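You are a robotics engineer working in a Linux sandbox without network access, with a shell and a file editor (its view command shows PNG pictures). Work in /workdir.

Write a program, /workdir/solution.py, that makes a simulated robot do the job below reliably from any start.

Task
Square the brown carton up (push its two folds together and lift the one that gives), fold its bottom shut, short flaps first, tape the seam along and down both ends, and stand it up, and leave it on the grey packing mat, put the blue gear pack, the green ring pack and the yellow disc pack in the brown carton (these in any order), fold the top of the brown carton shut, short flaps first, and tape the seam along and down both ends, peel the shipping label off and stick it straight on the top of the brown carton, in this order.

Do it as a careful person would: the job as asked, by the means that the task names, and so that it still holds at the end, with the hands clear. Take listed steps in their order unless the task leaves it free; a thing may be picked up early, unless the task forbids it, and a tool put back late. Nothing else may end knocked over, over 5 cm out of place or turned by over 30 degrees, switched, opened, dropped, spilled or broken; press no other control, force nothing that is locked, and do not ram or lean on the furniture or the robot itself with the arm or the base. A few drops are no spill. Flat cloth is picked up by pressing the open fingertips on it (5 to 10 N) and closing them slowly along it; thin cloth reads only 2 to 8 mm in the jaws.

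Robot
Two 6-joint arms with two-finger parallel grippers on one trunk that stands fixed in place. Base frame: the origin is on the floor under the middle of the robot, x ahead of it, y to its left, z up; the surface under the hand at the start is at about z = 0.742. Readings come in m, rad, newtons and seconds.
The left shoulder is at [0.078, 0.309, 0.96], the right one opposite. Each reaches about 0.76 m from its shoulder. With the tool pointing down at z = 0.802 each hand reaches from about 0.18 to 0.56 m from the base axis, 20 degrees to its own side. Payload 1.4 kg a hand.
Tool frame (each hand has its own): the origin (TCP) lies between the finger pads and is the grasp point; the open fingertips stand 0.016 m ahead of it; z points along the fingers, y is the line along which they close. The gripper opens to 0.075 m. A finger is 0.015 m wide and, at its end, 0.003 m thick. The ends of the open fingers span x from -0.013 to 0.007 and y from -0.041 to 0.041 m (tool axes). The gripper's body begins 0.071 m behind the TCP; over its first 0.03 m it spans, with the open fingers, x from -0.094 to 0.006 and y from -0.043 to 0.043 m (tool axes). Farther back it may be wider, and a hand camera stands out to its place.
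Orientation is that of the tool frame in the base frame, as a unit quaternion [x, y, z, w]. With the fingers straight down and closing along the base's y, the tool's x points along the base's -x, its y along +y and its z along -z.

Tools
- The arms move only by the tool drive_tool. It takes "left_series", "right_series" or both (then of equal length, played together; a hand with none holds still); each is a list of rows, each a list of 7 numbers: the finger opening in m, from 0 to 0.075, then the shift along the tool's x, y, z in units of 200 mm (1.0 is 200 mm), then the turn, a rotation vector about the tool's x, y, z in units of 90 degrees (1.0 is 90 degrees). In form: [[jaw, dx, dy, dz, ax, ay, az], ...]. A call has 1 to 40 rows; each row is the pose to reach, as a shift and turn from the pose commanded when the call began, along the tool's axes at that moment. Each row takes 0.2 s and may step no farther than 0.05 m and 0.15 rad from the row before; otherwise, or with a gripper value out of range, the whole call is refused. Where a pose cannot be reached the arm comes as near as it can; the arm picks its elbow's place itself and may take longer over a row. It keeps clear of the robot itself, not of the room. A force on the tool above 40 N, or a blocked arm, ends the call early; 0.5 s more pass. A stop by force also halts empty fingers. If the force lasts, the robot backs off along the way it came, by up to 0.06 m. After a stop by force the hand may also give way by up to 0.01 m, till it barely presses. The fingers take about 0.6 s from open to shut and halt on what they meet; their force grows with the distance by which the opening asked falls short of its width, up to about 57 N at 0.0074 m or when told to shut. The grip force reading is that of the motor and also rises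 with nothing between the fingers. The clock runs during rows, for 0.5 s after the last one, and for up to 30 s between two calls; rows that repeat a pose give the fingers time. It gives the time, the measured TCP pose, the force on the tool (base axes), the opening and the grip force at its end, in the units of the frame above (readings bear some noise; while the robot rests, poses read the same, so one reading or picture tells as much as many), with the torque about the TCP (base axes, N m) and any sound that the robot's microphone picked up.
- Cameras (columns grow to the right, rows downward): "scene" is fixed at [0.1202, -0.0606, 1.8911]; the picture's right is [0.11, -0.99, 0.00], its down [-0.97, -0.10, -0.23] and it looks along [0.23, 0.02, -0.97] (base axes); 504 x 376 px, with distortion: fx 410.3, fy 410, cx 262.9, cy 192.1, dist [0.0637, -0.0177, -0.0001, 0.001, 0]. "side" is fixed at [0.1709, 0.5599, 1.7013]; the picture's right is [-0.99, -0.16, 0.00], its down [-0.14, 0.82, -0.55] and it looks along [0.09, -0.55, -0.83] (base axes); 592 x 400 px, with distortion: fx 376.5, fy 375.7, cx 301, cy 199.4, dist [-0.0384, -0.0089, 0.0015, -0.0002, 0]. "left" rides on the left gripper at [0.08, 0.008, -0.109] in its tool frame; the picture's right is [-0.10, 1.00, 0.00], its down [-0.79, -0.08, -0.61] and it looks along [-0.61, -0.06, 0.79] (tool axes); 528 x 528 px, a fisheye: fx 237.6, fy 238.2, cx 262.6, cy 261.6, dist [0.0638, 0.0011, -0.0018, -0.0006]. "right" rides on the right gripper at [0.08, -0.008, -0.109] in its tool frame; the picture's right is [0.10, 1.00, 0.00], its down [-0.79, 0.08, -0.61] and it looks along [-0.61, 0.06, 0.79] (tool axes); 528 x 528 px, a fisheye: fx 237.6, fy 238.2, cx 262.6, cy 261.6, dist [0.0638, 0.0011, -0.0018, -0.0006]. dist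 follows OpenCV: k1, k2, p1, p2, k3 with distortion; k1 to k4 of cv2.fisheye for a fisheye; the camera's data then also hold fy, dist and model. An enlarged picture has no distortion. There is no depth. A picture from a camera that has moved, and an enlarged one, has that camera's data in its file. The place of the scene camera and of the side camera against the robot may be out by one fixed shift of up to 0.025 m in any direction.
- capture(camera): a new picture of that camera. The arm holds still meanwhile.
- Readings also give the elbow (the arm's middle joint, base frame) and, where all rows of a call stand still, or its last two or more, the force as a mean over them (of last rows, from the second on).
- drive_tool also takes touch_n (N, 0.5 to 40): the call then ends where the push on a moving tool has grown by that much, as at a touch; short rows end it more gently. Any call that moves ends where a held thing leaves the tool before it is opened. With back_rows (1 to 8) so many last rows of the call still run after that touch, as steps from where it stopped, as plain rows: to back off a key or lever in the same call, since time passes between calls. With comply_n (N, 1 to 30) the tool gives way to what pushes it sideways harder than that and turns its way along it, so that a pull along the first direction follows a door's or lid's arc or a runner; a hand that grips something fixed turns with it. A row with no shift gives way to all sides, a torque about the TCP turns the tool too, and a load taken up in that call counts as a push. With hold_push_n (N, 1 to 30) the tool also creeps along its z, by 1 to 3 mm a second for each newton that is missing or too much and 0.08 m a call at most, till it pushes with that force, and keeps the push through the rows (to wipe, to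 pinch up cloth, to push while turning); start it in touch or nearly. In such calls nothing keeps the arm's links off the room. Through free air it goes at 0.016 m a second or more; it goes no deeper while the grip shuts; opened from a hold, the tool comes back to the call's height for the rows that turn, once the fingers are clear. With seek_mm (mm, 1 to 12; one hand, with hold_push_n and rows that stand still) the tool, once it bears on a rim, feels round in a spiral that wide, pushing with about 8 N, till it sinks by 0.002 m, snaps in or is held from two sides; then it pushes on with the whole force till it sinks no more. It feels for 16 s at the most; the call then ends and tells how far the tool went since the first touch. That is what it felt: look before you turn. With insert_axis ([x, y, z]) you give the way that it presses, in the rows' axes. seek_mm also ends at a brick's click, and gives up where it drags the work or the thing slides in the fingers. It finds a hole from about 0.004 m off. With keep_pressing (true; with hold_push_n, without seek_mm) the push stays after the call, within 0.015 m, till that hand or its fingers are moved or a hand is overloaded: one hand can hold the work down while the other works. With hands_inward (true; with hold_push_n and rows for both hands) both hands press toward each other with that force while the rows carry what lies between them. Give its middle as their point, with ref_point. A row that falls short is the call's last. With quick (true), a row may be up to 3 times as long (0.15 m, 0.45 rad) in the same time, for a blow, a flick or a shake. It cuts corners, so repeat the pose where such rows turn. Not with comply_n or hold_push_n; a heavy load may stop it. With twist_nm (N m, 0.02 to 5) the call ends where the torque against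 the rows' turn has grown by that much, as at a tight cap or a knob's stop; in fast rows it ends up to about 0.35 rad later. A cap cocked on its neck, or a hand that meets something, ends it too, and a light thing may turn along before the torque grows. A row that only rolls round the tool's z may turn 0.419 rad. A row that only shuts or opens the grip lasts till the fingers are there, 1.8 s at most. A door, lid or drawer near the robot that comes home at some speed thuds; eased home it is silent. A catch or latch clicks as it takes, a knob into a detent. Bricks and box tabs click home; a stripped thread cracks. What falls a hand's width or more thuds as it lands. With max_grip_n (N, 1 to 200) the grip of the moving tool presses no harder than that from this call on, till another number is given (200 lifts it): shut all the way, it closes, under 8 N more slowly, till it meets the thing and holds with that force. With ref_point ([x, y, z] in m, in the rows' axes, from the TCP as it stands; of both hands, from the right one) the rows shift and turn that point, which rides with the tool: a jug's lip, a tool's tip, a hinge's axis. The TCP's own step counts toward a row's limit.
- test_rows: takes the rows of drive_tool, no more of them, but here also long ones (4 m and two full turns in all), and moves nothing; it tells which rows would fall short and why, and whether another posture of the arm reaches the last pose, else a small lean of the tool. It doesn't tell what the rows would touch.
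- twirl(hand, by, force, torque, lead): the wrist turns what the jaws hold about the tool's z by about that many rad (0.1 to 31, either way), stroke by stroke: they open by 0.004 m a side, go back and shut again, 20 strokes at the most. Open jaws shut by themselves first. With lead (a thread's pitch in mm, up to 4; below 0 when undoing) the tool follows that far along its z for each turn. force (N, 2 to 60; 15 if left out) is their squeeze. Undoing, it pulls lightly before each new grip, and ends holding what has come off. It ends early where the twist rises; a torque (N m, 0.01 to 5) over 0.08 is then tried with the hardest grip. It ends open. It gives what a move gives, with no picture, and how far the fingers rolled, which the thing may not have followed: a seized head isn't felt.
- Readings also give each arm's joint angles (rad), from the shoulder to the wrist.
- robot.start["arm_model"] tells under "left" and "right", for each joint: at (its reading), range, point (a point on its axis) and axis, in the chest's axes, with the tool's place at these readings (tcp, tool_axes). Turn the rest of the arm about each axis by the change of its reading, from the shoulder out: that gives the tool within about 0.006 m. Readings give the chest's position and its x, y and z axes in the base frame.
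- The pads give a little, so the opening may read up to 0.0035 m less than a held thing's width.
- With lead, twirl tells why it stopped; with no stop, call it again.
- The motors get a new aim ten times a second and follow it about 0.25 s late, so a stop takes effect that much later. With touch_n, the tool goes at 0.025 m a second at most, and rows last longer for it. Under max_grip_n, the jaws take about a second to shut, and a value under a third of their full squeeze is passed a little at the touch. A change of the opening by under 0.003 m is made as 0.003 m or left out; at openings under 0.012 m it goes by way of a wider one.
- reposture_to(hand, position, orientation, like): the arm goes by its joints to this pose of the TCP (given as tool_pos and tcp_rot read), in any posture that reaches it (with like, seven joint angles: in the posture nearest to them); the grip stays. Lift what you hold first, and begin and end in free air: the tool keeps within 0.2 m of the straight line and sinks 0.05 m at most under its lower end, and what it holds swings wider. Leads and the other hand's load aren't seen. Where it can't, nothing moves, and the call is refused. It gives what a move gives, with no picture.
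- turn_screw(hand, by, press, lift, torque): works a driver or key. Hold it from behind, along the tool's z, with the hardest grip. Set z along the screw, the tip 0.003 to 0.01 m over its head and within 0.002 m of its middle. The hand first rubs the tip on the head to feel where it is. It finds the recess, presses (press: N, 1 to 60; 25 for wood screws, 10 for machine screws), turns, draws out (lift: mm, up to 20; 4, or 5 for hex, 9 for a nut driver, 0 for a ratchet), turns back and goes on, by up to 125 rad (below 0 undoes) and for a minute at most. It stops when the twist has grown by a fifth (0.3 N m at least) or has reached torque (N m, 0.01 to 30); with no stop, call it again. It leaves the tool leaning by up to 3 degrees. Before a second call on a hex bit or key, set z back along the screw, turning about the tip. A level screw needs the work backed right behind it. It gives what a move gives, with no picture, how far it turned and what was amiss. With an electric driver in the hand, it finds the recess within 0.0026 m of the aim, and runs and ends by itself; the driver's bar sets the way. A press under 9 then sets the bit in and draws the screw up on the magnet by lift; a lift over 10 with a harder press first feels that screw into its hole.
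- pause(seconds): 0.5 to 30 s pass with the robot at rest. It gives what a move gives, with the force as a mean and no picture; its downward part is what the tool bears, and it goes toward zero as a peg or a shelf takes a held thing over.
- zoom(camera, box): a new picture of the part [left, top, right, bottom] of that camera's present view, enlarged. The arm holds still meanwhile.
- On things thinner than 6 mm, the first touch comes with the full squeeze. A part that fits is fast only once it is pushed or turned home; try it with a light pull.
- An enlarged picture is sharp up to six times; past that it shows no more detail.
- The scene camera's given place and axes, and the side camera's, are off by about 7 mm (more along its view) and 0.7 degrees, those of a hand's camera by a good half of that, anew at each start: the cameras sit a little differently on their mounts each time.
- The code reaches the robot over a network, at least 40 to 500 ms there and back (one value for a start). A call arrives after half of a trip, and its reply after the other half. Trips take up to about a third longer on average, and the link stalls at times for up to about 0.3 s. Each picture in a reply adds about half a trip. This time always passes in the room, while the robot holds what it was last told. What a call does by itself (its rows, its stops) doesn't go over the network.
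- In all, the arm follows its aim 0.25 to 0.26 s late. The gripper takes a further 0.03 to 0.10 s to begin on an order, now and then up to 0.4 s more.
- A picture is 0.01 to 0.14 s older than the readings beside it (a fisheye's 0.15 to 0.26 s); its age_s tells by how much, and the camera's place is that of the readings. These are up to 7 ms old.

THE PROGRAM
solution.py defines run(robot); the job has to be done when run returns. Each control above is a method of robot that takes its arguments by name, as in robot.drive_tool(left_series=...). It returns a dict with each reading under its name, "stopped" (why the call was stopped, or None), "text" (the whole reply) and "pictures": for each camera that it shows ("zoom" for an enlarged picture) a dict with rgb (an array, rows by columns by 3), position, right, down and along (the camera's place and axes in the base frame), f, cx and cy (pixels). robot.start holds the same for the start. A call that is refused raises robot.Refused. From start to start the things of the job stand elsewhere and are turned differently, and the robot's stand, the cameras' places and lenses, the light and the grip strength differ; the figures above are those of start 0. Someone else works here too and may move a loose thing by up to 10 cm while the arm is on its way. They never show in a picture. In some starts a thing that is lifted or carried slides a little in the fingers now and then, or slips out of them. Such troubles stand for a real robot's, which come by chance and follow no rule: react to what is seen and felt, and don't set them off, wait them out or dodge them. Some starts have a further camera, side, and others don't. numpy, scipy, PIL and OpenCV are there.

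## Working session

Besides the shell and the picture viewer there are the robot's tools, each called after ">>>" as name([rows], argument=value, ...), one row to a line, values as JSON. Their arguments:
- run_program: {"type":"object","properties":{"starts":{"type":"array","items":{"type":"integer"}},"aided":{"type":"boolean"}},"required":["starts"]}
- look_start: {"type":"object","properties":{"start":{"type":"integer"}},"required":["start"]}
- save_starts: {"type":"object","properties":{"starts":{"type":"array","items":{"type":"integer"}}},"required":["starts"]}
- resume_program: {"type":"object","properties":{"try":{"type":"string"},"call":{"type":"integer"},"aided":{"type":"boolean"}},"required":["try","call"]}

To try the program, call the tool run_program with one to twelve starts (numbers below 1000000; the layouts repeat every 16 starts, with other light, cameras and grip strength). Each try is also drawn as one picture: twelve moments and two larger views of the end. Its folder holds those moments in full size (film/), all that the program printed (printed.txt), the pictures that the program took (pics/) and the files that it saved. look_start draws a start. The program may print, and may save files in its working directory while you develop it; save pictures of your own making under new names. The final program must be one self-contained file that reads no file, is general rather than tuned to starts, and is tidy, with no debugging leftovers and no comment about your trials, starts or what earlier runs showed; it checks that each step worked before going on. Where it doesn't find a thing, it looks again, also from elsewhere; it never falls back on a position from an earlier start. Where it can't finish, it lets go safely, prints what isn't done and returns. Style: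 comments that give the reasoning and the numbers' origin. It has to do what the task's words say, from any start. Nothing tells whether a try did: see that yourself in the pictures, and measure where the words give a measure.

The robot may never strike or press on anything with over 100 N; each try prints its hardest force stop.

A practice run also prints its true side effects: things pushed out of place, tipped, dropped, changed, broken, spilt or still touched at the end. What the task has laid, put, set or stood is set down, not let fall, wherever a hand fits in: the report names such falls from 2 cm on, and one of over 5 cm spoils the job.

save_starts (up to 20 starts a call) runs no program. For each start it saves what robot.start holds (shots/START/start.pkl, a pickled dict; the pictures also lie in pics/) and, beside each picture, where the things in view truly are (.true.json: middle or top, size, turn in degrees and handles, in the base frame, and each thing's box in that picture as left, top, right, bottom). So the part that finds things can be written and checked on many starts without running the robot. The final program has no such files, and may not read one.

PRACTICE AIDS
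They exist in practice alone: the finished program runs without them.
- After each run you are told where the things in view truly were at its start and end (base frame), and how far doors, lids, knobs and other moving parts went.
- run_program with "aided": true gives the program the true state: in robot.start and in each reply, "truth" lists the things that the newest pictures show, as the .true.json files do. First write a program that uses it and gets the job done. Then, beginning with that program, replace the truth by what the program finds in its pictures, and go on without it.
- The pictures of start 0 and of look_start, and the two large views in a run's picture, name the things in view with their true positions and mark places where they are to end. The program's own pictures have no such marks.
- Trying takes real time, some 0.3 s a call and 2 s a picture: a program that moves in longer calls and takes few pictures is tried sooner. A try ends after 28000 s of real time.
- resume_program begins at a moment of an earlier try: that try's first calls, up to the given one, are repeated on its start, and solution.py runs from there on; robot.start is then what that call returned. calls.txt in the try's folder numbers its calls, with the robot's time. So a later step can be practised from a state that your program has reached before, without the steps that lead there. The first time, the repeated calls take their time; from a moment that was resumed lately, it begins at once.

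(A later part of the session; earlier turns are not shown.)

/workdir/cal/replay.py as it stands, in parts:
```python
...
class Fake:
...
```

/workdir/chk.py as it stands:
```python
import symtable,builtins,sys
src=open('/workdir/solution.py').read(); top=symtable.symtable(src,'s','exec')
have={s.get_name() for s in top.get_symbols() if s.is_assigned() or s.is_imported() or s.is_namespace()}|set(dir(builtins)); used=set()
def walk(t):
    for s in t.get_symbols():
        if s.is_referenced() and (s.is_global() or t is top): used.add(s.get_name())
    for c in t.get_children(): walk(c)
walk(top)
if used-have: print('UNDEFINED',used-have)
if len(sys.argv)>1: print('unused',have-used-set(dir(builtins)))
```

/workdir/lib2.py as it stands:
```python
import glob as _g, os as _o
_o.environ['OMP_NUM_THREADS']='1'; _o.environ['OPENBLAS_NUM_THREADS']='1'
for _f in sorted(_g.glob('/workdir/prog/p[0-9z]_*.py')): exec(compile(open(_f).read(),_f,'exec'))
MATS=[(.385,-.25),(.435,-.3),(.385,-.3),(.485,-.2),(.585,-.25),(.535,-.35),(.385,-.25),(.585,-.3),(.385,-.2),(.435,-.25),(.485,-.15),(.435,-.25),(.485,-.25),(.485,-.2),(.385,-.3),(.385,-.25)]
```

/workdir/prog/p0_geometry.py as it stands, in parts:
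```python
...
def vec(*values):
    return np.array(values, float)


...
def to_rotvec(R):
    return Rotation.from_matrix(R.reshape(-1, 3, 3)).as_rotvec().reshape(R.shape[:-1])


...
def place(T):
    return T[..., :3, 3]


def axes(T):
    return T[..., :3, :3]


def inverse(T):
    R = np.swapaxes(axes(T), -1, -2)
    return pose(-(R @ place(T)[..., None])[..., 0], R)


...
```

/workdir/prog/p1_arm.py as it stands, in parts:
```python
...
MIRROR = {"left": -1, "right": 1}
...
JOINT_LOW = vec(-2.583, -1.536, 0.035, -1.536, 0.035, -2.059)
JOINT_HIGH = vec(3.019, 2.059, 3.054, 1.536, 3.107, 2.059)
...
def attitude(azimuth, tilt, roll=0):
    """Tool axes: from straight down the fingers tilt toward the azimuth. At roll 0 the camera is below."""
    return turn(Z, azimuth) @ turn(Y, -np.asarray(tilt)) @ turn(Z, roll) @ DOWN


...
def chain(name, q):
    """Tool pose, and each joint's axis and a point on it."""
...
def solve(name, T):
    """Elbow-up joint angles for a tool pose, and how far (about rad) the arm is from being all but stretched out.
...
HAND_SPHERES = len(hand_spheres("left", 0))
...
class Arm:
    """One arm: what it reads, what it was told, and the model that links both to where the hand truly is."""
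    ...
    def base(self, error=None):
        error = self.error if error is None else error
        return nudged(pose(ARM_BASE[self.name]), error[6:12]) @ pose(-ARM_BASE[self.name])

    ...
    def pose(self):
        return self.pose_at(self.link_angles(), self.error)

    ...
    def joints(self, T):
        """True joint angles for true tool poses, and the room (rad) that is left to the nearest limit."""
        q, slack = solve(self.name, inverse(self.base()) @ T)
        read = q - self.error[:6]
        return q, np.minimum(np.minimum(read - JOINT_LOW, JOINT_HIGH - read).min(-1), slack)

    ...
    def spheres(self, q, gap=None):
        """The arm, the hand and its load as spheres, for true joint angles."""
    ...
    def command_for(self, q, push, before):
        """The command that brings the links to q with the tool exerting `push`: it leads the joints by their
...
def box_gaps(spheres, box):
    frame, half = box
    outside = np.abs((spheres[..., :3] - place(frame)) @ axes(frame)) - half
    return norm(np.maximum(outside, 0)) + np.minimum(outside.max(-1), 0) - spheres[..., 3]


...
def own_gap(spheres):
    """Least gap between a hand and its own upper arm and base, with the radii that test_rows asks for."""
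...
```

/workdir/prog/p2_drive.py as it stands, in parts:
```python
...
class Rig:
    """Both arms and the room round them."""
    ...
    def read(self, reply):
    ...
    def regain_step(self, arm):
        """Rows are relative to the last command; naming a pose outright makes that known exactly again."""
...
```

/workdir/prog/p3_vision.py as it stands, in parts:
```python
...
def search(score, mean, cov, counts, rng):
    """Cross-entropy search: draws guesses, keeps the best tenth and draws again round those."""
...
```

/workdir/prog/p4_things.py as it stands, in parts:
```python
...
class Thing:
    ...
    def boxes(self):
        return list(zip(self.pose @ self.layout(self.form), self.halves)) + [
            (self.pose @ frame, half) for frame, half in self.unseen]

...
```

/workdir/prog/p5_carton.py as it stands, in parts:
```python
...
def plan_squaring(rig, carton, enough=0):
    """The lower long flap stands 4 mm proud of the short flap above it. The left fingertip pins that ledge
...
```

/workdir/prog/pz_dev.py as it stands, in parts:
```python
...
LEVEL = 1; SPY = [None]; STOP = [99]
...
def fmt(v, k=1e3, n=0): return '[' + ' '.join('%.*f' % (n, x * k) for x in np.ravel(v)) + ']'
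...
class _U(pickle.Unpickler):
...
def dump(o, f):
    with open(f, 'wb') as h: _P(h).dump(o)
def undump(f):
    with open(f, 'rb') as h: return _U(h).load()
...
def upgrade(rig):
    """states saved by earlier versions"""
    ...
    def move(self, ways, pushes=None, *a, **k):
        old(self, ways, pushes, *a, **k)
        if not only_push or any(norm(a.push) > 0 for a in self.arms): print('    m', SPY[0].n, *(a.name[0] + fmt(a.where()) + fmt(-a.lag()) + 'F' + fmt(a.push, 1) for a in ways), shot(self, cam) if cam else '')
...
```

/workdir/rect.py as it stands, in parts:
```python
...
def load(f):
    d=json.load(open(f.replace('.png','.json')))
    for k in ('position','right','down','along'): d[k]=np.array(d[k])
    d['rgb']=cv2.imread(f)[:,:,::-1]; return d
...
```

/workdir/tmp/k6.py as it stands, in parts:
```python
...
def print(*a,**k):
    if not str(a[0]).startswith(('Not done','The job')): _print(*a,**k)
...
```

```bash
cd /workdir; cat prog/pz_dev.py | sed -n 1,186p | cut -c1-200; ls runs/111_start98/*.pkl | tr '\n' ' '; grep -h "robot's body" runs/110_start*/log.txt | cut -c1-170; grep -l test_rows exp/*.py
```

```text
# ---- development only
import sys, pickle, glob, os, time as _time
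np.set_printoptions(precision=4, suppress=True, linewidth=200)
LEVEL = 1; SPY = [None]; STOP = [99]
import builtins
def to_file():
    """everything printed goes to log.txt; troubles are also printed"""
    def p(*a, **k):
        with open('log.txt', 'a') as h: builtins.print(*a, file=h)
        if str(a[0]).startswith(('Trouble', 'Not done', 'The job', 'END')): builtins.print(SPY[0].n, str(a[0])[:150].replace('Trouble with the step ', ''), *a[1:])
    globals()['print'] = p
def note(*a, level=1):
    if level <= LEVEL: print(*a)
class Spy:
    """wraps the robot: keeps truth, prints odd lines"""
    def __init__(s, robot, n=0):
        s.r = robot; s.fake = 0; s.truth = {}; s.start = robot.start; s.Refused = robot.Refused; s.n = n; s.last = robot.start; s.note(robot.start); s.t0 = _time.time(); SPY[0] = s
    def note(s, r):
        for t in r.get('truth') or []: s.truth[t['name']] = t
        if 'time' in r: s.last = r
    def __getattr__(s, k):
        f = getattr(s.r, k)
        def g(**kw):
            s.n += 1; r = f(**kw); s.note(r)
            extra = [l[:150] for l in r['text'].split('\n') if l and not l.startswith(('time', 'left_', 'right_', 'chest', 'left joints', 'right joints', 'stops so far', 'heard: rip'))]
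            if extra and k == 'drive_tool': print('   >>', s.n, extra)
            return r
        return g
def pack_view(v): return dict(lens=v.lens, frame=v.frame, white=v.white, shown=np.packbits(v.shown), fit=v.fit)
def unpack_view(d):
    v = View(d['lens'], d['frame']); v.white = d['white']; v.shown = np.unpackbits(d['shown'])[:v.shown.size].reshape(v.shown.shape); v.fit = d['fit']; return v
def fmt(v, k=1e3, n=0): return '[' + ' '.join('%.*f' % (n, x * k) for x in np.ravel(v)) + ']'
class _P(pickle.Pickler):
    def persistent_id(s, o):
        if isinstance(o, Spy): return ('spy',)
        if isinstance(o, type) and globals().get(o.__name__) is o and o.__name__ in ('Rig', 'Arm', 'Thing', 'Carton', 'Job', 'View', 'Labelling'): return ('cls', o.__name__)
class _U(pickle.Unpickler):
    def persistent_load(s, p): return SPY[0] if p[0] == 'spy' else globals()[p[1]]
def dump(o, f):
    with open(f, 'wb') as h: _P(h).dump(o)
def undump(f):
    with open(f, 'rb') as h: return _U(h).load()
def mark(job, name):
    s = SPY[0]; note('== %s at call %d, t %.0f, real %.0f' % (name, s.n, s.last['time'], _time.time() - s.t0)); sys.stdout.flush()
    if not getattr(s, 'fake', 0): dump((job, s.truth), 'state_%d.pkl' % s.n)
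def resume(robot, f):
    s = Spy(robot, int(f.split('_')[-1][:-4])); job, t = undump('/workdir/runs/' + f); s.truth = {**t, **s.truth}; upgrade(job); return job
def to_model(rig): return rig.mat @ pose(-vec(*SPY[0].truth['grey packing mat']['top']))
def angles():
    T = SPY[0].truth; return ' '.join(''.join(w[0] for w in k.split()[2:]) + '=%.0f' % t['now'] for k, t in sorted(T.items(), key=lambda kt: kt[0].split()[::-1]) if k.startswith('brown carton') and 'n
def peek(rig, what, cam='scene'):
    if LEVEL < 2 or getattr(SPY[0], 'fake', 0): return
    rig.read(rig.robot.capture(camera=cam)); t = SPY[0].truth.get('brown carton')
    if t: print('   peek', what, t['centre'], t['yaw'], t['tilt'], angles())
def report(rig, thing, views, before):
    s = SPY[0]
    if getattr(s, 'fake', 0): return
    dump(dict(views=[pack_view(v) for v in views], thing=thing, before=before, truth=s.truth, mat=rig.mat), 'look_%d.pkl' % s.n)
    note('  saw', s.n, thing.name, '%.2f' % thing.share, fmt(place(thing.pose)), 'yaw %.1f' % heading(thing.pose[:3, 0]), fmt(thing.form, 1), 'moved', fmt(place(thing.pose) - place(before[0])), fmt(np
    t = s.truth.get('brown carton')
    if t and thing.name == 'carton':
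        F = thing.pose @ thing.layout(thing.form); p = carry(to_model(rig), vec(*t['centre'])); d = place(F[[0, 2]]) - p; k = norm(d).argmin()
        note('      err', fmt(d[k], n=1), '%.1f' % wrap(thing.yaw - heading(rig.mat[:3, 0]) - t['yaw'], 180), angles())
def true_pose(rig, name, k='centre'):
    t = SPY[0].truth[name]; return to_model(rig) @ pose(vec(*t[k]), turn(Z, t['yaw']))
def watch(rig, *arms, level=2):
    """pictures that don't teach the model, and how each arm stands against its aim"""
    if LEVEL < level or SPY[0].fake: return
    for a in arms: rig.read(rig.robot.capture(camera=a.name))
    print('   watch', SPY[0].n, *(a.name[0] + fmt(a.where() - carry(a.aim, a.point)) + fmt(a.force, 1) for a in arms), angles())
FREE = []
def explain(rig, arm, what, way, free, values, checks, scene):
    FREE.append((free, arm.name[0] + '.' + what))
    if not (LEVEL >= 3 or LEVEL >= 1 and free < 0.3): return
    o = []
    for T, (k, special) in zip(way, checks.items()):
        s = {**scene, **special}; f = rig.freedom(arm, T[None], **s)[0]; q, room = arm.joints(T); sp = arm.spheres(q, s.get('gap')); but = s.get('but', ())
        if f > free + .1 or f > .9: continue
        d = {n: box_gaps(sp, b) for n, b in rig.boxes.items() if n not in but and n != 'table'}
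        d.update({t.name.split()[0] + str(j): box_gaps(sp, b) for t in rig.things if t.name not in but for j, b in enumerate(t.boxes())})
        behind = (carry(T, TIP) - sp[:, :3]) @ T[:3, 2]; behind[HAND_SPHERES:] = 1
        d.update({'T%d' % j: np.where(behind < s.get('tip', .02), 1, box_gaps(sp, b)) for j, b in enumerate([*s.get('touched', ()), rig.boxes['table']])})
        am = np.clip(.2 * behind, .005, .02); n = min(d, key=lambda n: (d[n] / am).min()); i = (d[n] / am).argmin()
        other = s.get('beside'); ap = sphere_gap(sp, rig.other(arm).body() if other is None else other)
        m = np.r_[q - arm.error[:6] - JOINT_LOW, JOINT_HIGH - q + arm.error[:6]]; j = 'reach' if m.min() > room + 1e-6 else 'j%d%s' % (m.argmin() % 6 + 1, '-+'[m.argmin() // 6])
        o.append('%d:%s' % (k, j if abs(room / .2 - f) < 1e-6 else 'arm%.0f#%d' % (ap * 1e3, np.argmin([sphere_gap(x[None], rig.other(arm).body() if other is None else other) for x in sp])) if abs((ap
    print('   plan %s %s %.2f' % (arm.name[0], what, free), '[' + ' '.join('%.0f' % (v * 1e3 if abs(v) < .3 else v) for v in values) + ']', *o)
def zoom(rig, arm, p, size):
    if SPY[0].fake: return
    v = take_view(rig, arm); px = v.project(p); d = norm(p - place(v.frame)); h = min(max(v.lens['f'] * size / d / 2, 30), 200); px = np.clip(px, h, 527 - h)
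    rig.robot.zoom(camera=arm.name, box=[int(px[0] - h), int(px[1] - h), int(px[0] + h), int(px[1] + h)]); return v
TRACE = [0]
def brief(rig):
    t = SPY[0].truth.get('brown carton'); return '%s %.0f t%.0f ' % (fmt(t['centre']), t['yaw'], t['tilt']) + ' '.join(a for a in angles().split() if a[1] in TRACE[1:] or a[1] == 'w' and a[0] == 'r')
def traced(rig, arms, k):
    if not TRACE[0] or SPY[0].fake: return
    if k % TRACE[0] == 0: rig.read(rig.robot.capture(camera='scene'))
    print('    t', SPY[0].n, k, *(a.name[0] + fmt(-a.lag()) + 'F' + fmt(a.push, 1) for a in arms), brief(rig) if k % TRACE[0] == 0 else '')

def upgrade(rig):
    """states saved by earlier versions"""
    if not hasattr(rig, 'tries'): rig.tries = 0
    if not hasattr(rig, 'labelling'): rig.labelling = None
    if not hasattr(rig, 'lifts'): rig.lifts = 0
    rig = getattr(rig, 'rig', rig)
    for a in rig.arms:
        if not hasattr(a, 'slack'): a.slack = 1
        if not hasattr(a, 'idle'): a.idle = False
        if not hasattr(a, 'held'): a.held, a.load = None, np.eye(4)
        if not hasattr(a, 'source'): a.source = None
    for t in rig.things:
        n = new_gun() if t.name == 'gun' else new_pack(t.name.split()[0]) if 'pack' in t.name else new_feeder() if t.name == 'feeder' else Carton()
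        for k in ('mass', 'spheres', 'screens'): setattr(t, k, getattr(n, k))
def taped(rig, t, name, T):
    if not TRACE[0] or SPY[0].fake: return
    a = t.arm; TRACE.append(0); k = TRACE.count(0)
    if k % TRACE[0] == 0: rig.read(rig.robot.capture(camera='scene'))
    print('   ', SPY[0].n, name, fmt(carry(inverse(t.top), carry(T, a.point))[::2]), fmt((a.where() - carry(T, a.point)) @ axes(t.top)), fmt(t.lead @ axes(t.top)), 'rip' * any('rip' in l for l in rig.
def held(rig, t, angle, miss, lead):
    if not TRACE[0] or SPY[0].fake: return
    print('    h', SPY[0].n, '%.0f' % angle, fmt(-miss @ axes(t.top)), '%.0f' % (lead * 1e3), fmt(rig.left.push, 1), shot(rig) if angle > 50 else '')
def swung(rig, n=1):
    if not TRACE[0] or SPY[0].fake: return
    for k in range(n):
        rig.read(rig.robot.capture(camera='scene')); t = SPY[0].truth['brown carton']; print('   swing', SPY[0].n, fmt(t['centre']), t['yaw'], t['tilt'], *(a.name[0] + fmt(-a.lag()) for a in rig.arms)
def pick(robot, table):
    """resumes from the state whose time is nearest: {time: (file, function)}"""
    f, g = table[min(table, key=lambda t: abs(t - robot.start['time']))]; job = resume(robot, f); g(job, job.rig); print('cpu %.0f real %.0f' % (_time.process_time(), _time.time() - SPY[0].t0))
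def shot(rig, cam='scene'):
    if not SPY[0].fake: rig.read(rig.robot.capture(camera=cam))
    return brief(rig)
def lags(rig): return ' '.join(a.name[0] + fmt(-a.lag()) + 'F' + fmt(a.force, 1) for a in rig.arms)
def spy_moves(rig, cam='scene', only_push=False):
    """prints every move"""
    old = Rig.move
    def move(self, ways, pushes=None, *a, **k):
        old(self, ways, pushes, *a, **k)
        if not only_push or any(norm(a.push) > 0 for a in self.arms): print('    m', SPY[0].n, *(a.name[0] + fmt(a.where()) + fmt(-a.lag()) + 'F' + fmt(a.push, 1) for a in ways), shot(self, cam) if ca
    Rig.move = move
def checked(rig, carton, here, views, merit):
    if SPY[0].fake: return
    dump(dict(views=[pack_view(v) for v in views], thing=carton, before=(carton.pose, carton.form), truth=SPY[0].truth, mat=rig.mat), 'check_%d.pkl' % SPY[0].n)
    note('    check', SPY[0].n, '%.2f %.2f' % (here.share, merit), fmt(place(here.pose) - place(carton.pose)))
SPOIL = [0]
def pinned(rig, carton, wall, angle):
    if SPY[0].fake: return
    views = [take_view(rig, a) for a in rig.arms[:1 + (angle > 0)]]
    dump(dict(views=[pack_view(v) for v in views], thing=carton, wall=wall, angle=angle, truth=SPY[0].truth, mat=rig.mat), 'pin_%d.pkl' % SPY[0].n)
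    print('    pin', SPY[0].n, '%.0f' % angle, fmt(carry(inverse(wall), rig.left.where()), n=1), lags(rig), brief(rig))
    if angle > 0 and SPOIL[0]:
        SPOIL[0] = 0; T = rig.right.aim; rig.move({rig.right: shifted(T, -.06 * Z + .01 * wall[:3, 0])}, {rig.right: 0 * Z}, step=.008); rig.shift(rig.right, .04 * wall[:3, 0]); raise Mishap('spoilt')
def strip_seen(rig, carton, view, contrast, way):
    if SPY[0].fake: contrast[:] = 1; return
    dump(dict(views=[pack_view(view)], thing=carton, truth=SPY[0].truth, mat=rig.mat), 'strip_%d.pkl' % SPY[0].n)
    print('   strip', SPY[0].n, fmt(contrast, 100), fmt(way, 1, 2))


def spied(name, cam='scene'):
    """logs every move made inside the function of that name"""
    owner, key = (globals(), name) if '.' not in name else (None, name.split('.')[1])
    f = globals()[name] if owner else getattr(globals()[name.split('.')[0]], key)
    def g(*a, **k):
        global LEVEL
        old, lv = Rig.move, LEVEL; print('  >', name); spy_moves(None, cam); LEVEL = 3
        try: return f(*a, **k)
        finally: Rig.move = old; LEVEL = lv
    if owner: owner[key] = g
    else: setattr(globals()[name.split('.')[0]], key, g)
class Enough(Exception): pass
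def capped(troubles=6, real=3900):
    global back_off
    old, n, oldm = back_off, [0], Rig.move
    def g(rig):
        n[0] += 1
        if n[0] > troubles: raise Enough('troubles')
        old(rig)
    back_off = g
    olde = Job.empty_hands
    def e(s):
        if _time.time() - SPY[0].t0 > real: raise Enough('time')
        olde(s)
    Job.empty_hands = e

PROBE = [0]
runs/111_start98/check_109.pkl runs/111_start98/check_115.pkl runs/111_start98/check_130.pkl runs/111_start98/check_131.pkl runs/111_start98/check_161.pkl runs/111_start98/check_167.pkl runs/111_start98/check_183.pkl runs/111_start98/check_184.pkl runs/111_start98/check_214.pkl runs/111_start98/check_218.pkl runs/111_start98/check_232.pkl runs/111_start98/check_233.pkl runs/111_start98/check_63.pkl runs/111_start98/check_66.pkl runs/111_start98/check_79.pkl runs/111_start98/check_80.pkl runs/111_start98/look_107.pkl runs/111_start98/look_127.pkl runs/111_start98/look_159.pkl runs/111_start98/look_180.pkl runs/111_start98/look_212.pkl runs/111_start98/look_229.pkl runs/111_start98/look_37.pkl runs/111_start98/look_39.pkl runs/111_start98/look_41.pkl runs/111_start98/look_43.pkl runs/111_start98/look_46.pkl runs/111_start98/look_55.pkl runs/111_start98/look_76.pkl runs/111_start98/state_41.pkl runs/111_start98/state_61.pkl runs/111_start98/state_76.pkl    >> 269 ["right hand out of reach, approached as far as the arm can: row 1 (row 1: the arm would meet the robot's body; short by 0.005 m and 0.017 rad)"]
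   >> 631 ["right hand out of reach, approached as far as the arm can: row 8 (row 8: the arm would meet the robot's body; short by 0.004 m and 0.017 rad)"]
   >> 642 ["right hand out of reach, approached as far as the arm can: row 1 (row 1: the arm would meet the robot's body; short by 0.035 m and 0.07 rad)"]
   >> 655 ["right hand out of reach, approached as far as the arm can: row 1 (row 1: the arm would meet the robot's body; short by 0.012 m and 0.017 rad)"]
   >> 656 ["right hand out of reach, approached as far as the arm can: row 2 (row 2: the arm would meet the robot's body; short by 0.003 m and 0.0 rad)"]
   >> 657 ["right hand out of reach, approached as far as the arm can: row 1 (row 1: the arm would meet the robot's body; short by 0.018 m and 0.017 rad)"]
   >> 658 ["right hand out of reach, approached as far as the arm can: row 1 (row 1: the arm would meet the robot's body; short by 0.013 m and 0.017 rad)"]
   >> 704 ["right hand out of reach, approached as far as the arm can: row 2 (row 2: the arm would meet the robot's body; short by 0.016 m and 0.07 rad)"]
   >> 705 ["right hand out of reach, approached as far as the arm can: row 1 (row 1: the arm would meet the robot's body; short by 0.01 m and 0.052 rad)"]
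   >> 642 ["right hand out of reach, approached as far as the arm can: row 10 (row 10: the arm would meet the robot's body; short by 0.01 m and 0.035 rad)"]
   >> 651 ["right hand out of reach, approached as far as the arm can: row 2 (row 2: the arm would meet the robot's body; short by 0.011 m and 0.052 rad)"]
exp/f12.py
```

```bash
cd /workdir; cat exp/f12.py; cat mk2.sh; sed -n 1,30p cal/replay.py; cat > tmp/q1.py <<'E'
import sys; sys.path.insert(0,'/workdir/cal')
exec(open('/workdir/cal/replay.py').read())
for f in sys.argv[1:]:
    job, t = undump('/workdir/runs/'+f); upgrade(job); rig=job.rig
    (pin,pt),(lift,_),wall,angles = plan_squaring(rig, job.carton)
    a=rig.left
    for T in pin[1:]:
        q=a.joints(T)[0]; sp=a.spheres(q,0)
        g=box_gaps(sp,rig.boxes['crossbar']); i=g.argmin(); m=box_gaps(sp,rig.boxes['mast'])
        print(f, fmt(place(T)), fmt(q,1,2), 'bar %.0f #%d'%(g[i]*1e3,i), fmt(sp[i]), 'mast %.0f'%(m.min()*1e3), 'own %.0f'%(own_gap(sp)*1e3), HAND_SPHERES)
E
python3 tmp/q1.py 111_start98/state_76.pkl 111_start34/state_82.pkl 111_start110/state_53.pkl 111_start102/state_74.pkl 111_start108/state_90.pkl
```

```text
def run(robot):
    global LEVEL; LEVEL=0
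    rig=resume(robot,'087_start22/state_297.pkl'); L,R=rig.arms; carton=rig.things[0]; rng=np.random.default_rng(2)
    def rows(arm,qs):
        st=inverse(arm.command)@chain(arm.name,np.array(qs))[0]
        return np.c_[np.full(len(st),arm.jaw),place(st)/.2,to_rotvec(axes(st))/(math.pi/2)].tolist()
    t=Taping(rig,carton); out=[]; top0=t.top; L.jaw=0
    qL0=solve('left',L.command)[0]; qR0=solve('right',R.command)[0]
    while len(out)<330:
        t.top=flat_pose(rng.uniform(.4,.52),rng.uniform(-.26,-.1),rng.uniform(-95,-65),rng.choice([.92,.846]))
        qR,sl=solve('right',t.tools([t.stretches['far'][-1]],vec(100,62,rng.uniform(-5,30)))[0])
        Rr=attitude(rng.uniform(-70,30),rng.uniform(25,60),rng.uniform(-100,100))
        qL,s2=solve('left',t.top@holding(vec(rng.uniform(-.07,.05),rng.uniform(-.06,.06),-.03),Rr))
        ok=lambda q,s: s>.05 and (q>JOINT_LOW+.05).all() and (q<JOINT_HIGH-.05).all()
        if not(ok(qR,sl) and ok(qL,s2)): continue
        up=qL-vec(0,.35,0,0,0,0); down=qL+vec(0,.25,0,0,0,0); up2=qL-vec(0,.6,0,0,0,0)
        ls=list(np.linspace(qL0,up2,5)[1:])+[up2]*4+list(np.linspace(up,down,31)); rs=[qR0]*4+list(np.linspace(qR0,qR,5)[1:])+[qR]*31
        r=robot.test_rows(left_series=rows(L,ls),right_series=rows(R,rs))
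        out.append((np.array(ls),qR,r['text']))
    pickle.dump(out,open('probe.pkl','wb')); print(len(out))
#!/bin/bash
# mk2.sh [exp file]: builds solution.py from prog/ (with the dev part and the experiment if one is given)
cd /workdir
if [ -z "$1" ]; then cat prog/p[0-9]_*.py | grep -v '#dev$' > solution.py; else cat prog/p[0-9]_*.py prog/pz_dev.py "$@" > solution.py; fi
python3 -m py_compile solution.py; date
python3 /workdir/chk.py
exec(open('/workdir/lib2.py').read())
import sys,time
class Fake:
    class Refused(Exception): pass
    def __init__(s): s.start=dict(left_tool_pos=[.27,.45,.97],right_tool_pos=[.22,-.52,.97],**{h+k:v for h in('left','right') for k,v in(('_tcp_rot',[0,1,0,0]),('_finger_gap',.075),('_ft_force',[0,0,0]))}); s.r0=dict(s.start)
    def set(s,e):
        h=e['h']; s.r=dict(s.r0,pictures={h:e['pic']}); s.r[h+'_tool_pos']=place(e['T']); s.r[h+'_tcp_rot']=Rotation.from_matrix(axes(e['T'])).as_quat(); s.r[h+'_finger_gap']=e['gap']
    def capture(s,camera): return s.r
def overlay(v,pts=(),sc=.6):
    o=np.ascontiguousarray(v.lens['rgb'][...,::-1]).copy(); o[v.shown==0]=o[v.shown==0]//2+np.uint8([60,0,60])
    for P,c in pts:
        for p in v.project(P): cv2.circle(o,(int(round(p[0])),int(round(p[1]))),1,c,-1)
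    return cv2.resize(o,None,fx=sc,fy=sc,interpolation=cv2.INTER_AREA)
def sheet(ims,cols,f='/workdir/tmp/a.png'):
    ims=ims+[0*ims[0]]*(-len(ims)%cols); cv2.imwrite(f,np.vstack([np.hstack(ims[i:i+cols]) for i in range(0,len(ims),cols)]))
def load_run(f):
    d=pickle.load(open(f,'rb')); vs=[unpack_view(v) for v in d['views']]
    W=d['mat']@pose(-vec(*d['truth']['grey packing mat']['top']))   # truth -> model world
    return vs,d['truth'],W,d['mat']
RUNS=sorted(glob.glob('/workdir/runs/06[01]_start*/views.pkl'))
def tpose(t,W,k='centre'): return W@pose(vec(*t[k]),turn(Z,t['yaw']))
def crop(v,c,size,pts=(),px=360):
    """pinhole-like enlargement round the point c"""
    d=unit(c-place(v.frame)); r=unit(np.cross(d,Z)+1e-6); dn=np.cross(d,r); g=(np.arange(px)/px-.5)*size
    P=c+g[None,:,None]*r+g[:,None,None]*dn; uv=v.project(P).astype(np.float32)
    o=cv2.remap(np.ascontiguousarray(v.lens['rgb'][...,::-1]),uv,None,cv2.INTER_CUBIC); m=v.sample(v.shown,uv)==0; o[m]=o[m]//2+np.uint8([40,0,40])
    e=place(v.frame); D=norm(c-e)
    for Q,col in pts:
        if len(Q)==0: continue
        w=Q-e; w=w*(D/(w@d))[:,None]
111_start98/state_76.pkl [308 -207 761] [1.30 0.99 1.50 0.01 1.88 -1.07] bar 14 #70 [198 -158 896 33] mast 92 own 305 76
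111_start98/state_76.pkl [324 -212 761] [1.27 1.03 1.44 0.03 1.86 -1.09] bar 27 #70 [214 -164 896 33] mast 100 own 310 76
111_start34/state_82.pkl [307 -201 761] [1.30 1.00 1.47 0.05 1.92 -0.99] bar 13 #70 [196 -159 897 33] mast 90 own 306 76
111_start34/state_82.pkl [323 -206 761] [1.27 1.03 1.40 0.07 1.90 -1.02] bar 25 #70 [212 -164 897 33] mast 98 own 312 76
111_start110/state_53.pkl [290 -167 762] [1.30 1.01 1.35 0.34 2.02 -0.60] bar 10 #69 [201 -172 884 33] mast 80 own 269 76
111_start110/state_53.pkl [306 -172 762] [1.27 1.04 1.29 0.36 2.01 -0.63] bar 24 #69 [218 -177 884 33] mast 88 own 276 76
111_start102/state_74.pkl [323 -106 760] [1.16 0.78 2.04 -0.42 1.79 -1.22] bar 19 #70 [210 -47 888 33] mast 109 own 254 76
111_start102/state_74.pkl [339 -112 760] [1.13 0.80 1.98 -0.39 1.77 -1.25] bar 33 #70 [226 -53 888 33] mast 115 own 261 76
111_start108/state_90.pkl [341 -184 760] [1.17 0.99 1.63 -0.23 1.86 -1.24] bar 24 #70 [218 -130 881 33] mast 90 own 300 76
111_start108/state_90.pkl [357 -189 760] [1.14 1.02 1.56 -0.20 1.84 -1.26] bar 39 #70 [235 -135 881 33] mast 97 own 306 76
```

```bash
cd /workdir; cat > exp/h3.py <<'E'
def run(robot):
    global LEVEL; LEVEL=0
    rig=Rig(robot); rng=np.random.default_rng(2)
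    for a in rig.arms:
        rig.regain_step(a); a.jaw=0; rig.move({a: pose((.33,-MIRROR[a.name]*.5,1.05),attitude(-MIRROR[a.name]*40,20))}); rig.regain_step(a)
    def rows(arm,qs):
        st=inverse(arm.command)@chain(arm.name,np.array(qs))[0]
        return np.c_[np.full(len(st),arm.jaw),place(st)/.2,to_rotvec(axes(st))/(math.pi/2)].tolist()
    out=[]; t0=_time.time()
    while len(out)<420 and _time.time()-t0<170:
        a=rig.arms[len(out)%2]; s=MIRROR[a.name]
        R=attitude(rng.uniform(-100,100),rng.uniform(5,85),rng.uniform(-130,130))
        y,z=-s*rng.uniform(-.28,.5),rng.uniform(.73,1.0)
        P=np.c_[np.linspace(.5,.12,96),np.full(96,y),np.full(96,z)]
        q,sl=solve(a.name,pose(P,R)); ok=(sl>.05)&(q>JOINT_LOW+.03).all(1)&(q<JOINT_HIGH-.03).all(1)
        a.error=np.zeros(18); sp=a.spheres(q,0)
        g=np.minimum(np.minimum(box_gaps(sp,rig.boxes['crossbar']).min(1),box_gaps(sp,rig.boxes['mast']).min(1)),own_gap(sp))
        if not (g<.06).any(): continue
        i=max(np.argmax(g<.06)-1,0)
        if g[i]<.04 or i+31>96 or not ok[i:i+20].all(): continue
        n=31 if ok[i:i+31].all() else np.argmin(ok[i:i+31])
        q0=solve(a.name,a.command)[0]; up=q[i]-vec(0,.3,0,0,0,0)
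        qs=list(np.linspace(q0,up,7)[1:])+list(np.linspace(up,q[i],3)[1:])+list(q[i:i+n])
        try: r=robot.test_rows(**{a.name+'_series':rows(a,qs)})
        except robot.Refused as e: continue
        out.append((a.name,np.array(qs),r['text']))
    pickle.dump(out,open('probe.pkl','wb')); print(len(out), out[0][2][:600])
E
./mk2.sh exp/h3.py
```

```text
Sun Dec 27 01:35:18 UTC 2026
```

>>> run_program(starts=[2], aided=true)

```text
start 2: the program ran to its end; ended at 31 s after 372 calls; force stops 0; side effects: none; picture: runs/112_start2/film.png
truly, at the start (base frame, m): brown carton middle [0.45, -0.28, 0.744], turned -101.0 degrees; grey packing mat top [0.385, -0.3, 0.742], turned -90.0 degrees; blue gear pack middle [0.442, -0.063, 0.755], turned -12.0 degrees; brown carton inside top [0.406, -0.272, 0.82], turned -101.0 degrees; green ring pack middle [0.429, 0.231, 0.755], turned 88.0 degrees; yellow disc pack middle [0.406, 0.057, 0.754], turned 133.0 degrees; shipping label middle [0.552, -0.006, 0.815], turned -116.0 degrees; brown carton left bottom flap middle [0.373, -0.23, 0.75], turned to 0.0 degrees (shut 90.0, open 0.0); brown carton front bottom flap middle [0.363, -0.263, 0.744], turned to 0.0 degrees (shut 90.0, open 0.0); brown carton back bottom flap middle [0.334, -0.41, 0.753], turned to 0.0 degrees (shut 90.0, open 0.0); brown carton left wall middle [0.457, -0.246, 0.75], turned to 2.0 degrees (shut 90.0, open 0.0); brown carton right bottom flap middle [0.331, -0.446, 0.746], turned to -0.0 degrees (shut 90.0, open 0.0); brown carton back wall middle [0.421, -0.427, 0.753], turned to 178.0 degrees (shut 90.0, open 0.0); brown carton right wall middle [0.415, -0.462, 0.746], turned to 2.0 degrees (shut 90.0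, open 0.0); brown carton left top flap middle [0.54, -0.262, 0.75], turned to 0.0 degrees (shut 90.0, open 0.0); brown carton front top flap middle [0.537, -0.297, 0.744], turned to 0.0 degrees (shut 90.0, open 0.0)
truly, at the end (base frame, m): brown carton middle [0.45, -0.28, 0.744], turned -101.0 degrees; grey packing mat top [0.385, -0.3, 0.742], turned -90.0 degrees; blue gear pack middle [0.442, -0.063, 0.755], turned -12.0 degrees; brown carton inside top [0.406, -0.272, 0.82], turned -101.0 degrees; green ring pack middle [0.429, 0.231, 0.755], turned 88.0 degrees; yellow disc pack middle [0.406, 0.057, 0.754], turned 133.0 degrees; shipping label middle [0.552, -0.006, 0.815], turned -116.0 degrees; brown carton right bottom flap middle [0.331, -0.446, 0.746], turned to -0.0 degrees (shut 90.0, open 0.0); brown carton back bottom flap middle [0.334, -0.41, 0.753], turned to 0.0 degrees (shut 90.0, open 0.0); red tape gun middle [0.369, -0.641, 0.769], turned 10.0 degrees; brown carton right wall middle [0.415, -0.462, 0.746], turned to 2.0 degrees (shut 90.0, open 0.0); brown carton back wall middle [0.421, -0.427, 0.753], turned to 178.0 degrees (shut 90.0, open 0.0); brown carton right top flap middle [0.498, -0.478, 0.746], turned to -0.0 degrees (shut 90.0, open 0.0); brown carton back top flap middle [0.509, -0.444, 0.753], turned to 0.0 degrees (shut 90.0, open 0.0); brown carton front bottom flap middle [0.363, -0.263, 0.744], turned to 0.0 degrees (shut 90.0, open 0.0); brown carton left bottom flap middle [0.373, -0.23, 0.75], turned to 0.0 degrees (shut 90.0, open 0.0)
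truly, parts that move: brown carton left bottom flap turns from 90 (shut) to 0 (open) degrees: 0 at the start, 0 to 0 on the way, 0 at the end; brown carton front bottom flap turns from 90 (shut) to 0 (open) degrees: 0 at the start, 0 to 0 on the way, 0 at the end; brown carton back bottom flap turns from 90 (shut) to 0 (open) degrees: 0 at the start, 0 to 0 on the way, 0 at the end; brown carton left wall turns from 90 (shut) to 0 (open) degrees: 2 at the start, 2 to 2 on the way, 2 at the end; brown carton right bottom flap turns from 90 (shut) to 0 (open) degrees: -0 at the start, -0 to -0 on the way, -0 at the end; brown carton back wall turns from 90 (shut) to 0 (open) degrees: 178 at the start, 178 to 178 on the way, 178 at the end; brown carton right wall turns from 90 (shut) to 0 (open) degrees: 2 at the start, 2 to 2 on the way, 2 at the end; brown carton left top flap turns from 90 (shut) to 0 (open) degrees: 0 at the start, 0 to 0 on the way, 0 at the end
366 left hand would fall short: row 30, 31, 32, 33, 34, 35, 36, 37, 38, 39 (row 30: the arm would meet the robot's body; short by 0.007 m and 0.0 rad; no clear posture reaches the last pose from here; it does with the tool turned by [0.192, 0.175, 0.07] rad about the base axes)
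```

```bash
cd /workdir; cat > tmp/q2.py <<'E'
exec(open('/workdir/cal/replay.py').read())
D=pickle.load(open('/workdir/runs/112_start2/probe.pkl','rb'))
rig=Rig(Fake()); bar,mast=rig.boxes['crossbar'],rig.boxes['mast']
import collections; why=collections.Counter(); rows=[]
for name,qs,text in D:
    a=rig.left if name=='left' else rig.right; a.error=np.zeros(18)
    m=re.search(r"\(row (\d+): ([^;]*);",text)
    why[m and m.group(2)]+=1
    if not m or 'body' not in m.group(2) or int(m.group(1))<10: continue
    k=int(m.group(1))-1
    sp=a.spheres((qs[k]+qs[k-1])/2,0)
    gb,gm=box_gaps(sp,bar),box_gaps(sp,mast)
    rows.append((name,gb.min(),gb.argmin(),gm.min(),gm.argmin(),own_gap(sp),sp,(qs[k]+qs[k-1])/2))
print(why,len(rows))
pickle.dump(rows,open('/workdir/tmp/bound.pkl','wb'))
by=collections.defaultdict(list)
for r in rows:
    k=np.argmin([r[1],r[3],r[5]])
    by[('bar',r[2]) if k==0 else ('mast',r[4]) if k==1 else ('own',0)].append([r[1],r[3],r[5]][k])
for k in sorted(by): print(k,len(by[k]),fmt(np.percentile(by[k],[0,25,50,75,100])))
E
python3 tmp/q2.py
```

```text
Counter({"the arm would meet the robot's body": 229, None: 122, 'joint 4 at its end (1 is at the shoulder)': 6, 'joint 6 at its end (1 is at the shoulder)': 5, 'the arm is stretched': 2, 'the arm would meet the other arm': 1, "the arm can't take that pose from this posture": 1}) 229
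('bar', np.int64(1)) 1 [-4 -4 -4 -4 -4]
('bar', np.int64(11)) 1 [-6 -6 -6 -6 -6]
('bar', np.int64(12)) 3 [-7 -6 -5 -5 -5]
('bar', np.int64(13)) 2 [-11 -11 -11 -10 -10]
('bar', np.int64(14)) 2 [-11 -11 -10 -9 -9]
('bar', np.int64(15)) 3 [-14 -13 -12 -11 -9]
('bar', np.int64(21)) 2 [-5 -5 -5 -4 -4]
('bar', np.int64(23)) 2 [-6 -6 -5 -4 -4]
('bar', np.int64(27)) 3 [-11 -11 -11 -8 -5]
('bar', np.int64(28)) 1 [-4 -4 -4 -4 -4]
('bar', np.int64(30)) 1 [-2 -2 -2 -2 -2]
('bar', np.int64(39)) 2 [-4 -4 -4 -3 -3]
('bar', np.int64(41)) 3 [-9 -9 -9 -9 -8]
('bar', np.int64(42)) 3 [-10 -9 -8 -8 -7]
('bar', np.int64(44)) 1 [0 0 0 0 0]
('bar', np.int64(45)) 1 [-9 -9 -9 -9 -9]
('bar', np.int64(51)) 2 [-8 -7 -7 -6 -5]
('bar', np.int64(52)) 2 [-8 -7 -6 -4 -3]
('bar', np.int64(56)) 10 [-13 -10 -8 -5 -4]
('bar', np.int64(57)) 3 [-11 -9 -7 -7 -6]
('bar', np.int64(59)) 4 [-7 -7 -6 -6 -5]
('bar', np.int64(64)) 7 [-13 -8 -7 -6 -3]
('bar', np.int64(65)) 3 [-7 -6 -6 -6 -5]
('bar', np.int64(66)) 1 [-4 -4 -4 -4 -4]
('bar', np.int64(67)) 4 [-10 -9 -8 -7 -7]
('bar', np.int64(68)) 1 [1 1 1 1 1]
('bar', np.int64(69)) 3 [-9 -8 -7 -7 -7]
('bar', np.int64(70)) 6 [-11 -8 -7 -6 -3]
('bar', np.int64(72)) 1 [0 0 0 0 0]
('bar', np.int64(74)) 3 [-10 -7 -3 -1 1]
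('bar', np.int64(75)) 66 [-14 -0 3 5 8]
('bar', np.int64(77)) 1 [-9 -9 -9 -9 -9]
('bar', np.int64(84)) 1 [3 3 3 3 3]
('bar', np.int64(85)) 9 [3 4 5 6 8]
('mast', np.int64(79)) 1 [3 3 3 3 3]
('mast', np.int64(85)) 2 [-10 -7 -4 -1 3]
('mast', np.int64(88)) 1 [-21 -21 -21 -21 -21]
('own', 0) 67 [-29 -19 -14 -8 2]
```

```bash
cd /workdir; cat > tmp/q1.py <<'E'
exec(open('/workdir/cal/replay.py').read())
for f in sys.argv[1:]:
    job, t = undump('/workdir/runs/'+f); upgrade(job); rig=job.rig
    (pin,pt),(lift,_),wall,angles = plan_squaring(rig, job.carton)
    a=rig.left; a.point=pt; print(f, 'joints', fmt(np.degrees(a.error[:6]),1,1), 'base', fmt(a.error[6:9]), fmt(np.degrees(a.error[9:12]),1,1), 'right base', fmt(rig.right.error[6:9]))
    z=Arm('left'); z.error=np.zeros(18)
    for T,push in ((pin[1],0*Z),(pin[2],0*Z),(pin[2],2*wall[:3,1]-8*Z)):
        q=a.joints(T)[0]; sp=a.spheres(q,0)
        g=box_gaps(sp,rig.boxes['crossbar'])
        C=a.command_for(q,push,q); qc=solve('left',C)[0]; gc=box_gaps(z.spheres(qc,0),rig.boxes['crossbar']); gr=box_gaps(z.spheres(q-a.error[:6],0),rig.boxes['crossbar'])
        gb=box_gaps(sp,(a.base()@rig.boxes['crossbar'][0],rig.boxes['crossbar'][1]))
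        print('   model %.0f #%d  with base %.0f #%d  read %.0f #%d  commanded %.0f #%d'%(g.min()*1e3,g.argmin(),gb.min()*1e3,gb.argmin(),gr.min()*1e3,gr.argmin(),gc.min()*1e3,gc.argmin()), fmt(place(C)-place(T)))
E
python3 tmp/q1.py 111_start98/state_76.pkl 111_start34/state_82.pkl 111_start110/state_53.pkl 111_start102/state_74.pkl 111_start108/state_90.pkl 111_start39/state_72.pkl; grep -n "crossbar\|\"mast\"\|own_gap\|rig.boxes\|self.boxes" prog/p[0-9]*.py | cut -c1-190
```

```text
111_start98/state_76.pkl joints [-0.0 0.4 0.6 1.1 -0.6 -3.8] base [12 1 1] [0.0 -1.0 0.1] right base [6 7 0]
   model 14 #70  with base 1 #69  read 4 #69  commanded 1 #59 [-19 -24 32]
   model 27 #70  with base 14 #70  read 18 #70  commanded 18 #59 [-18 -24 33]
   model 27 #70  with base 14 #70  read 18 #70  commanded 8 #70 [-31 13 -27]
111_start34/state_82.pkl joints [0.1 0.4 0.3 1.4 -0.4 -3.5] base [10 5 2] [0.1 -1.0 -0.4] right base [-0 9 2]
   model 13 #70  with base 5 #69  read 8 #69  commanded 6 #59 [-16 -14 18]
   model 25 #70  with base 17 #70  read 21 #70  commanded 22 #59 [-16 -14 19]
   model 25 #70  with base 17 #70  read 21 #70  commanded 8 #70 [-28 18 -33]
111_start110/state_53.pkl joints [0.0 0.1 -0.6 1.1 -0.2 -2.2] base [-1 6 -3] [0.1 -0.9 -0.3] right base [12 8 -3]
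   model 10 #69  with base 12 #69  read 12 #69  commanded 29 #69 [5 -15 20]
   model 24 #69  with base 27 #69  read 27 #69  commanded 42 #69 [6 -15 21]
   model 24 #69  with base 27 #69  read 27 #69  commanded 24 #70 [-5 10 -23]
111_start102/state_74.pkl joints [0.0 0.7 -0.6 0.3 -1.0 1.1] base [-1 7 1] [0.3 -1.1 -0.1] right base [-3 2 2]
   model 19 #70  with base 18 #70  read 19 #70  commanded 29 #59 [-1 -21 23]
   model 33 #70  with base 33 #70  read 33 #70  commanded 42 #70 [-1 -22 24]
   model 33 #70  with base 33 #70  read 33 #70  commanded 25 #70 [-20 14 -27]
111_start108/state_90.pkl joints [0.0 0.7 -0.2 -2.2 2.3 -0.1] base [-19 -5 3] [0.0 -1.1 -0.0] right base [1 -8 -2]
   model 24 #70  with base 40 #70  read 40 #70  commanded 41 #70 [3 -1 6]
   model 39 #70  with base 55 #85  read 56 #70  commanded 56 #70 [3 -2 7]
   model 39 #70  with base 55 #85  read 56 #70  commanded 47 #85 [-16 36 -51]
111_start39/state_72.pkl joints [0.1 -0.0 0.3 -0.4 0.3 2.0] base [7 -1 2] [0.2 -0.8 -0.5] right base [7 -0 1]
   model 36 #70  with base 32 #70  read 33 #70  commanded 33 #70 [-6 0 18]
   model 51 #85  with base 47 #85  read 48 #85  commanded 49 #70 [-6 0 18]
   model 51 #85  with base 47 #85  read 48 #85  commanded 37 #85 [-22 35 -43]
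prog/p1_arm.py:257:def own_gap(spheres):
prog/p1_arm.py:269:                    + [sphere_gap(spheres, other_arm), own_gap(spheres)], -1)
prog/p2_drive.py:20:        # The robot's own crossbar and mast, measured in pictures; the rest is added as it is seen.
prog/p2_drive.py:21:        self.boxes = {"crossbar": (pose((0.025, 0, 0.828)), vec(0.14, 0.43, 0.034)),
prog/p2_drive.py:22:                      "mast": (pose((-0.06, 0, 1.2)), vec(0.045, 0.045, 0.4)),
prog/p2_drive.py:129:        return ([box for name, box in self.boxes.items() if name not in but]
prog/p2_drive.py:146:                   for box in [*touched, self.boxes["table"]]]
prog/p2_drive.py:148:        free[able] = np.min([free[able], np.min(shares, (0, 2)), (apart - 0.01) / 0.03, own_gap(spheres) / 0.015], 0)
prog/p3_vision.py:241:    view.hide_box(*rig.boxes["crossbar"])
prog/p3_vision.py:357:    rig.boxes["unseen"] = pose((0.7, 0, MAT_Z)), vec(0.6, 1.2, 0.09)
prog/p3_vision.py:362:    rig.boxes["leaflet"] = rig.mat @ leaflet, half
prog/p3_vision.py:368:    rig.boxes["leaflet"] = rig.mat @ leaflet, half
prog/p4_things.py:53:        return np.vstack([carry(frame, signs * half) for frame, half in self.boxes()])
prog/p9_job.py:136:        rig.boxes.pop("unseen", None)
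prog/p9_job.py:151:            rig.boxes["carton's space"] = space
prog/p9_job.py:154:            del rig.boxes["carton's space"]
```

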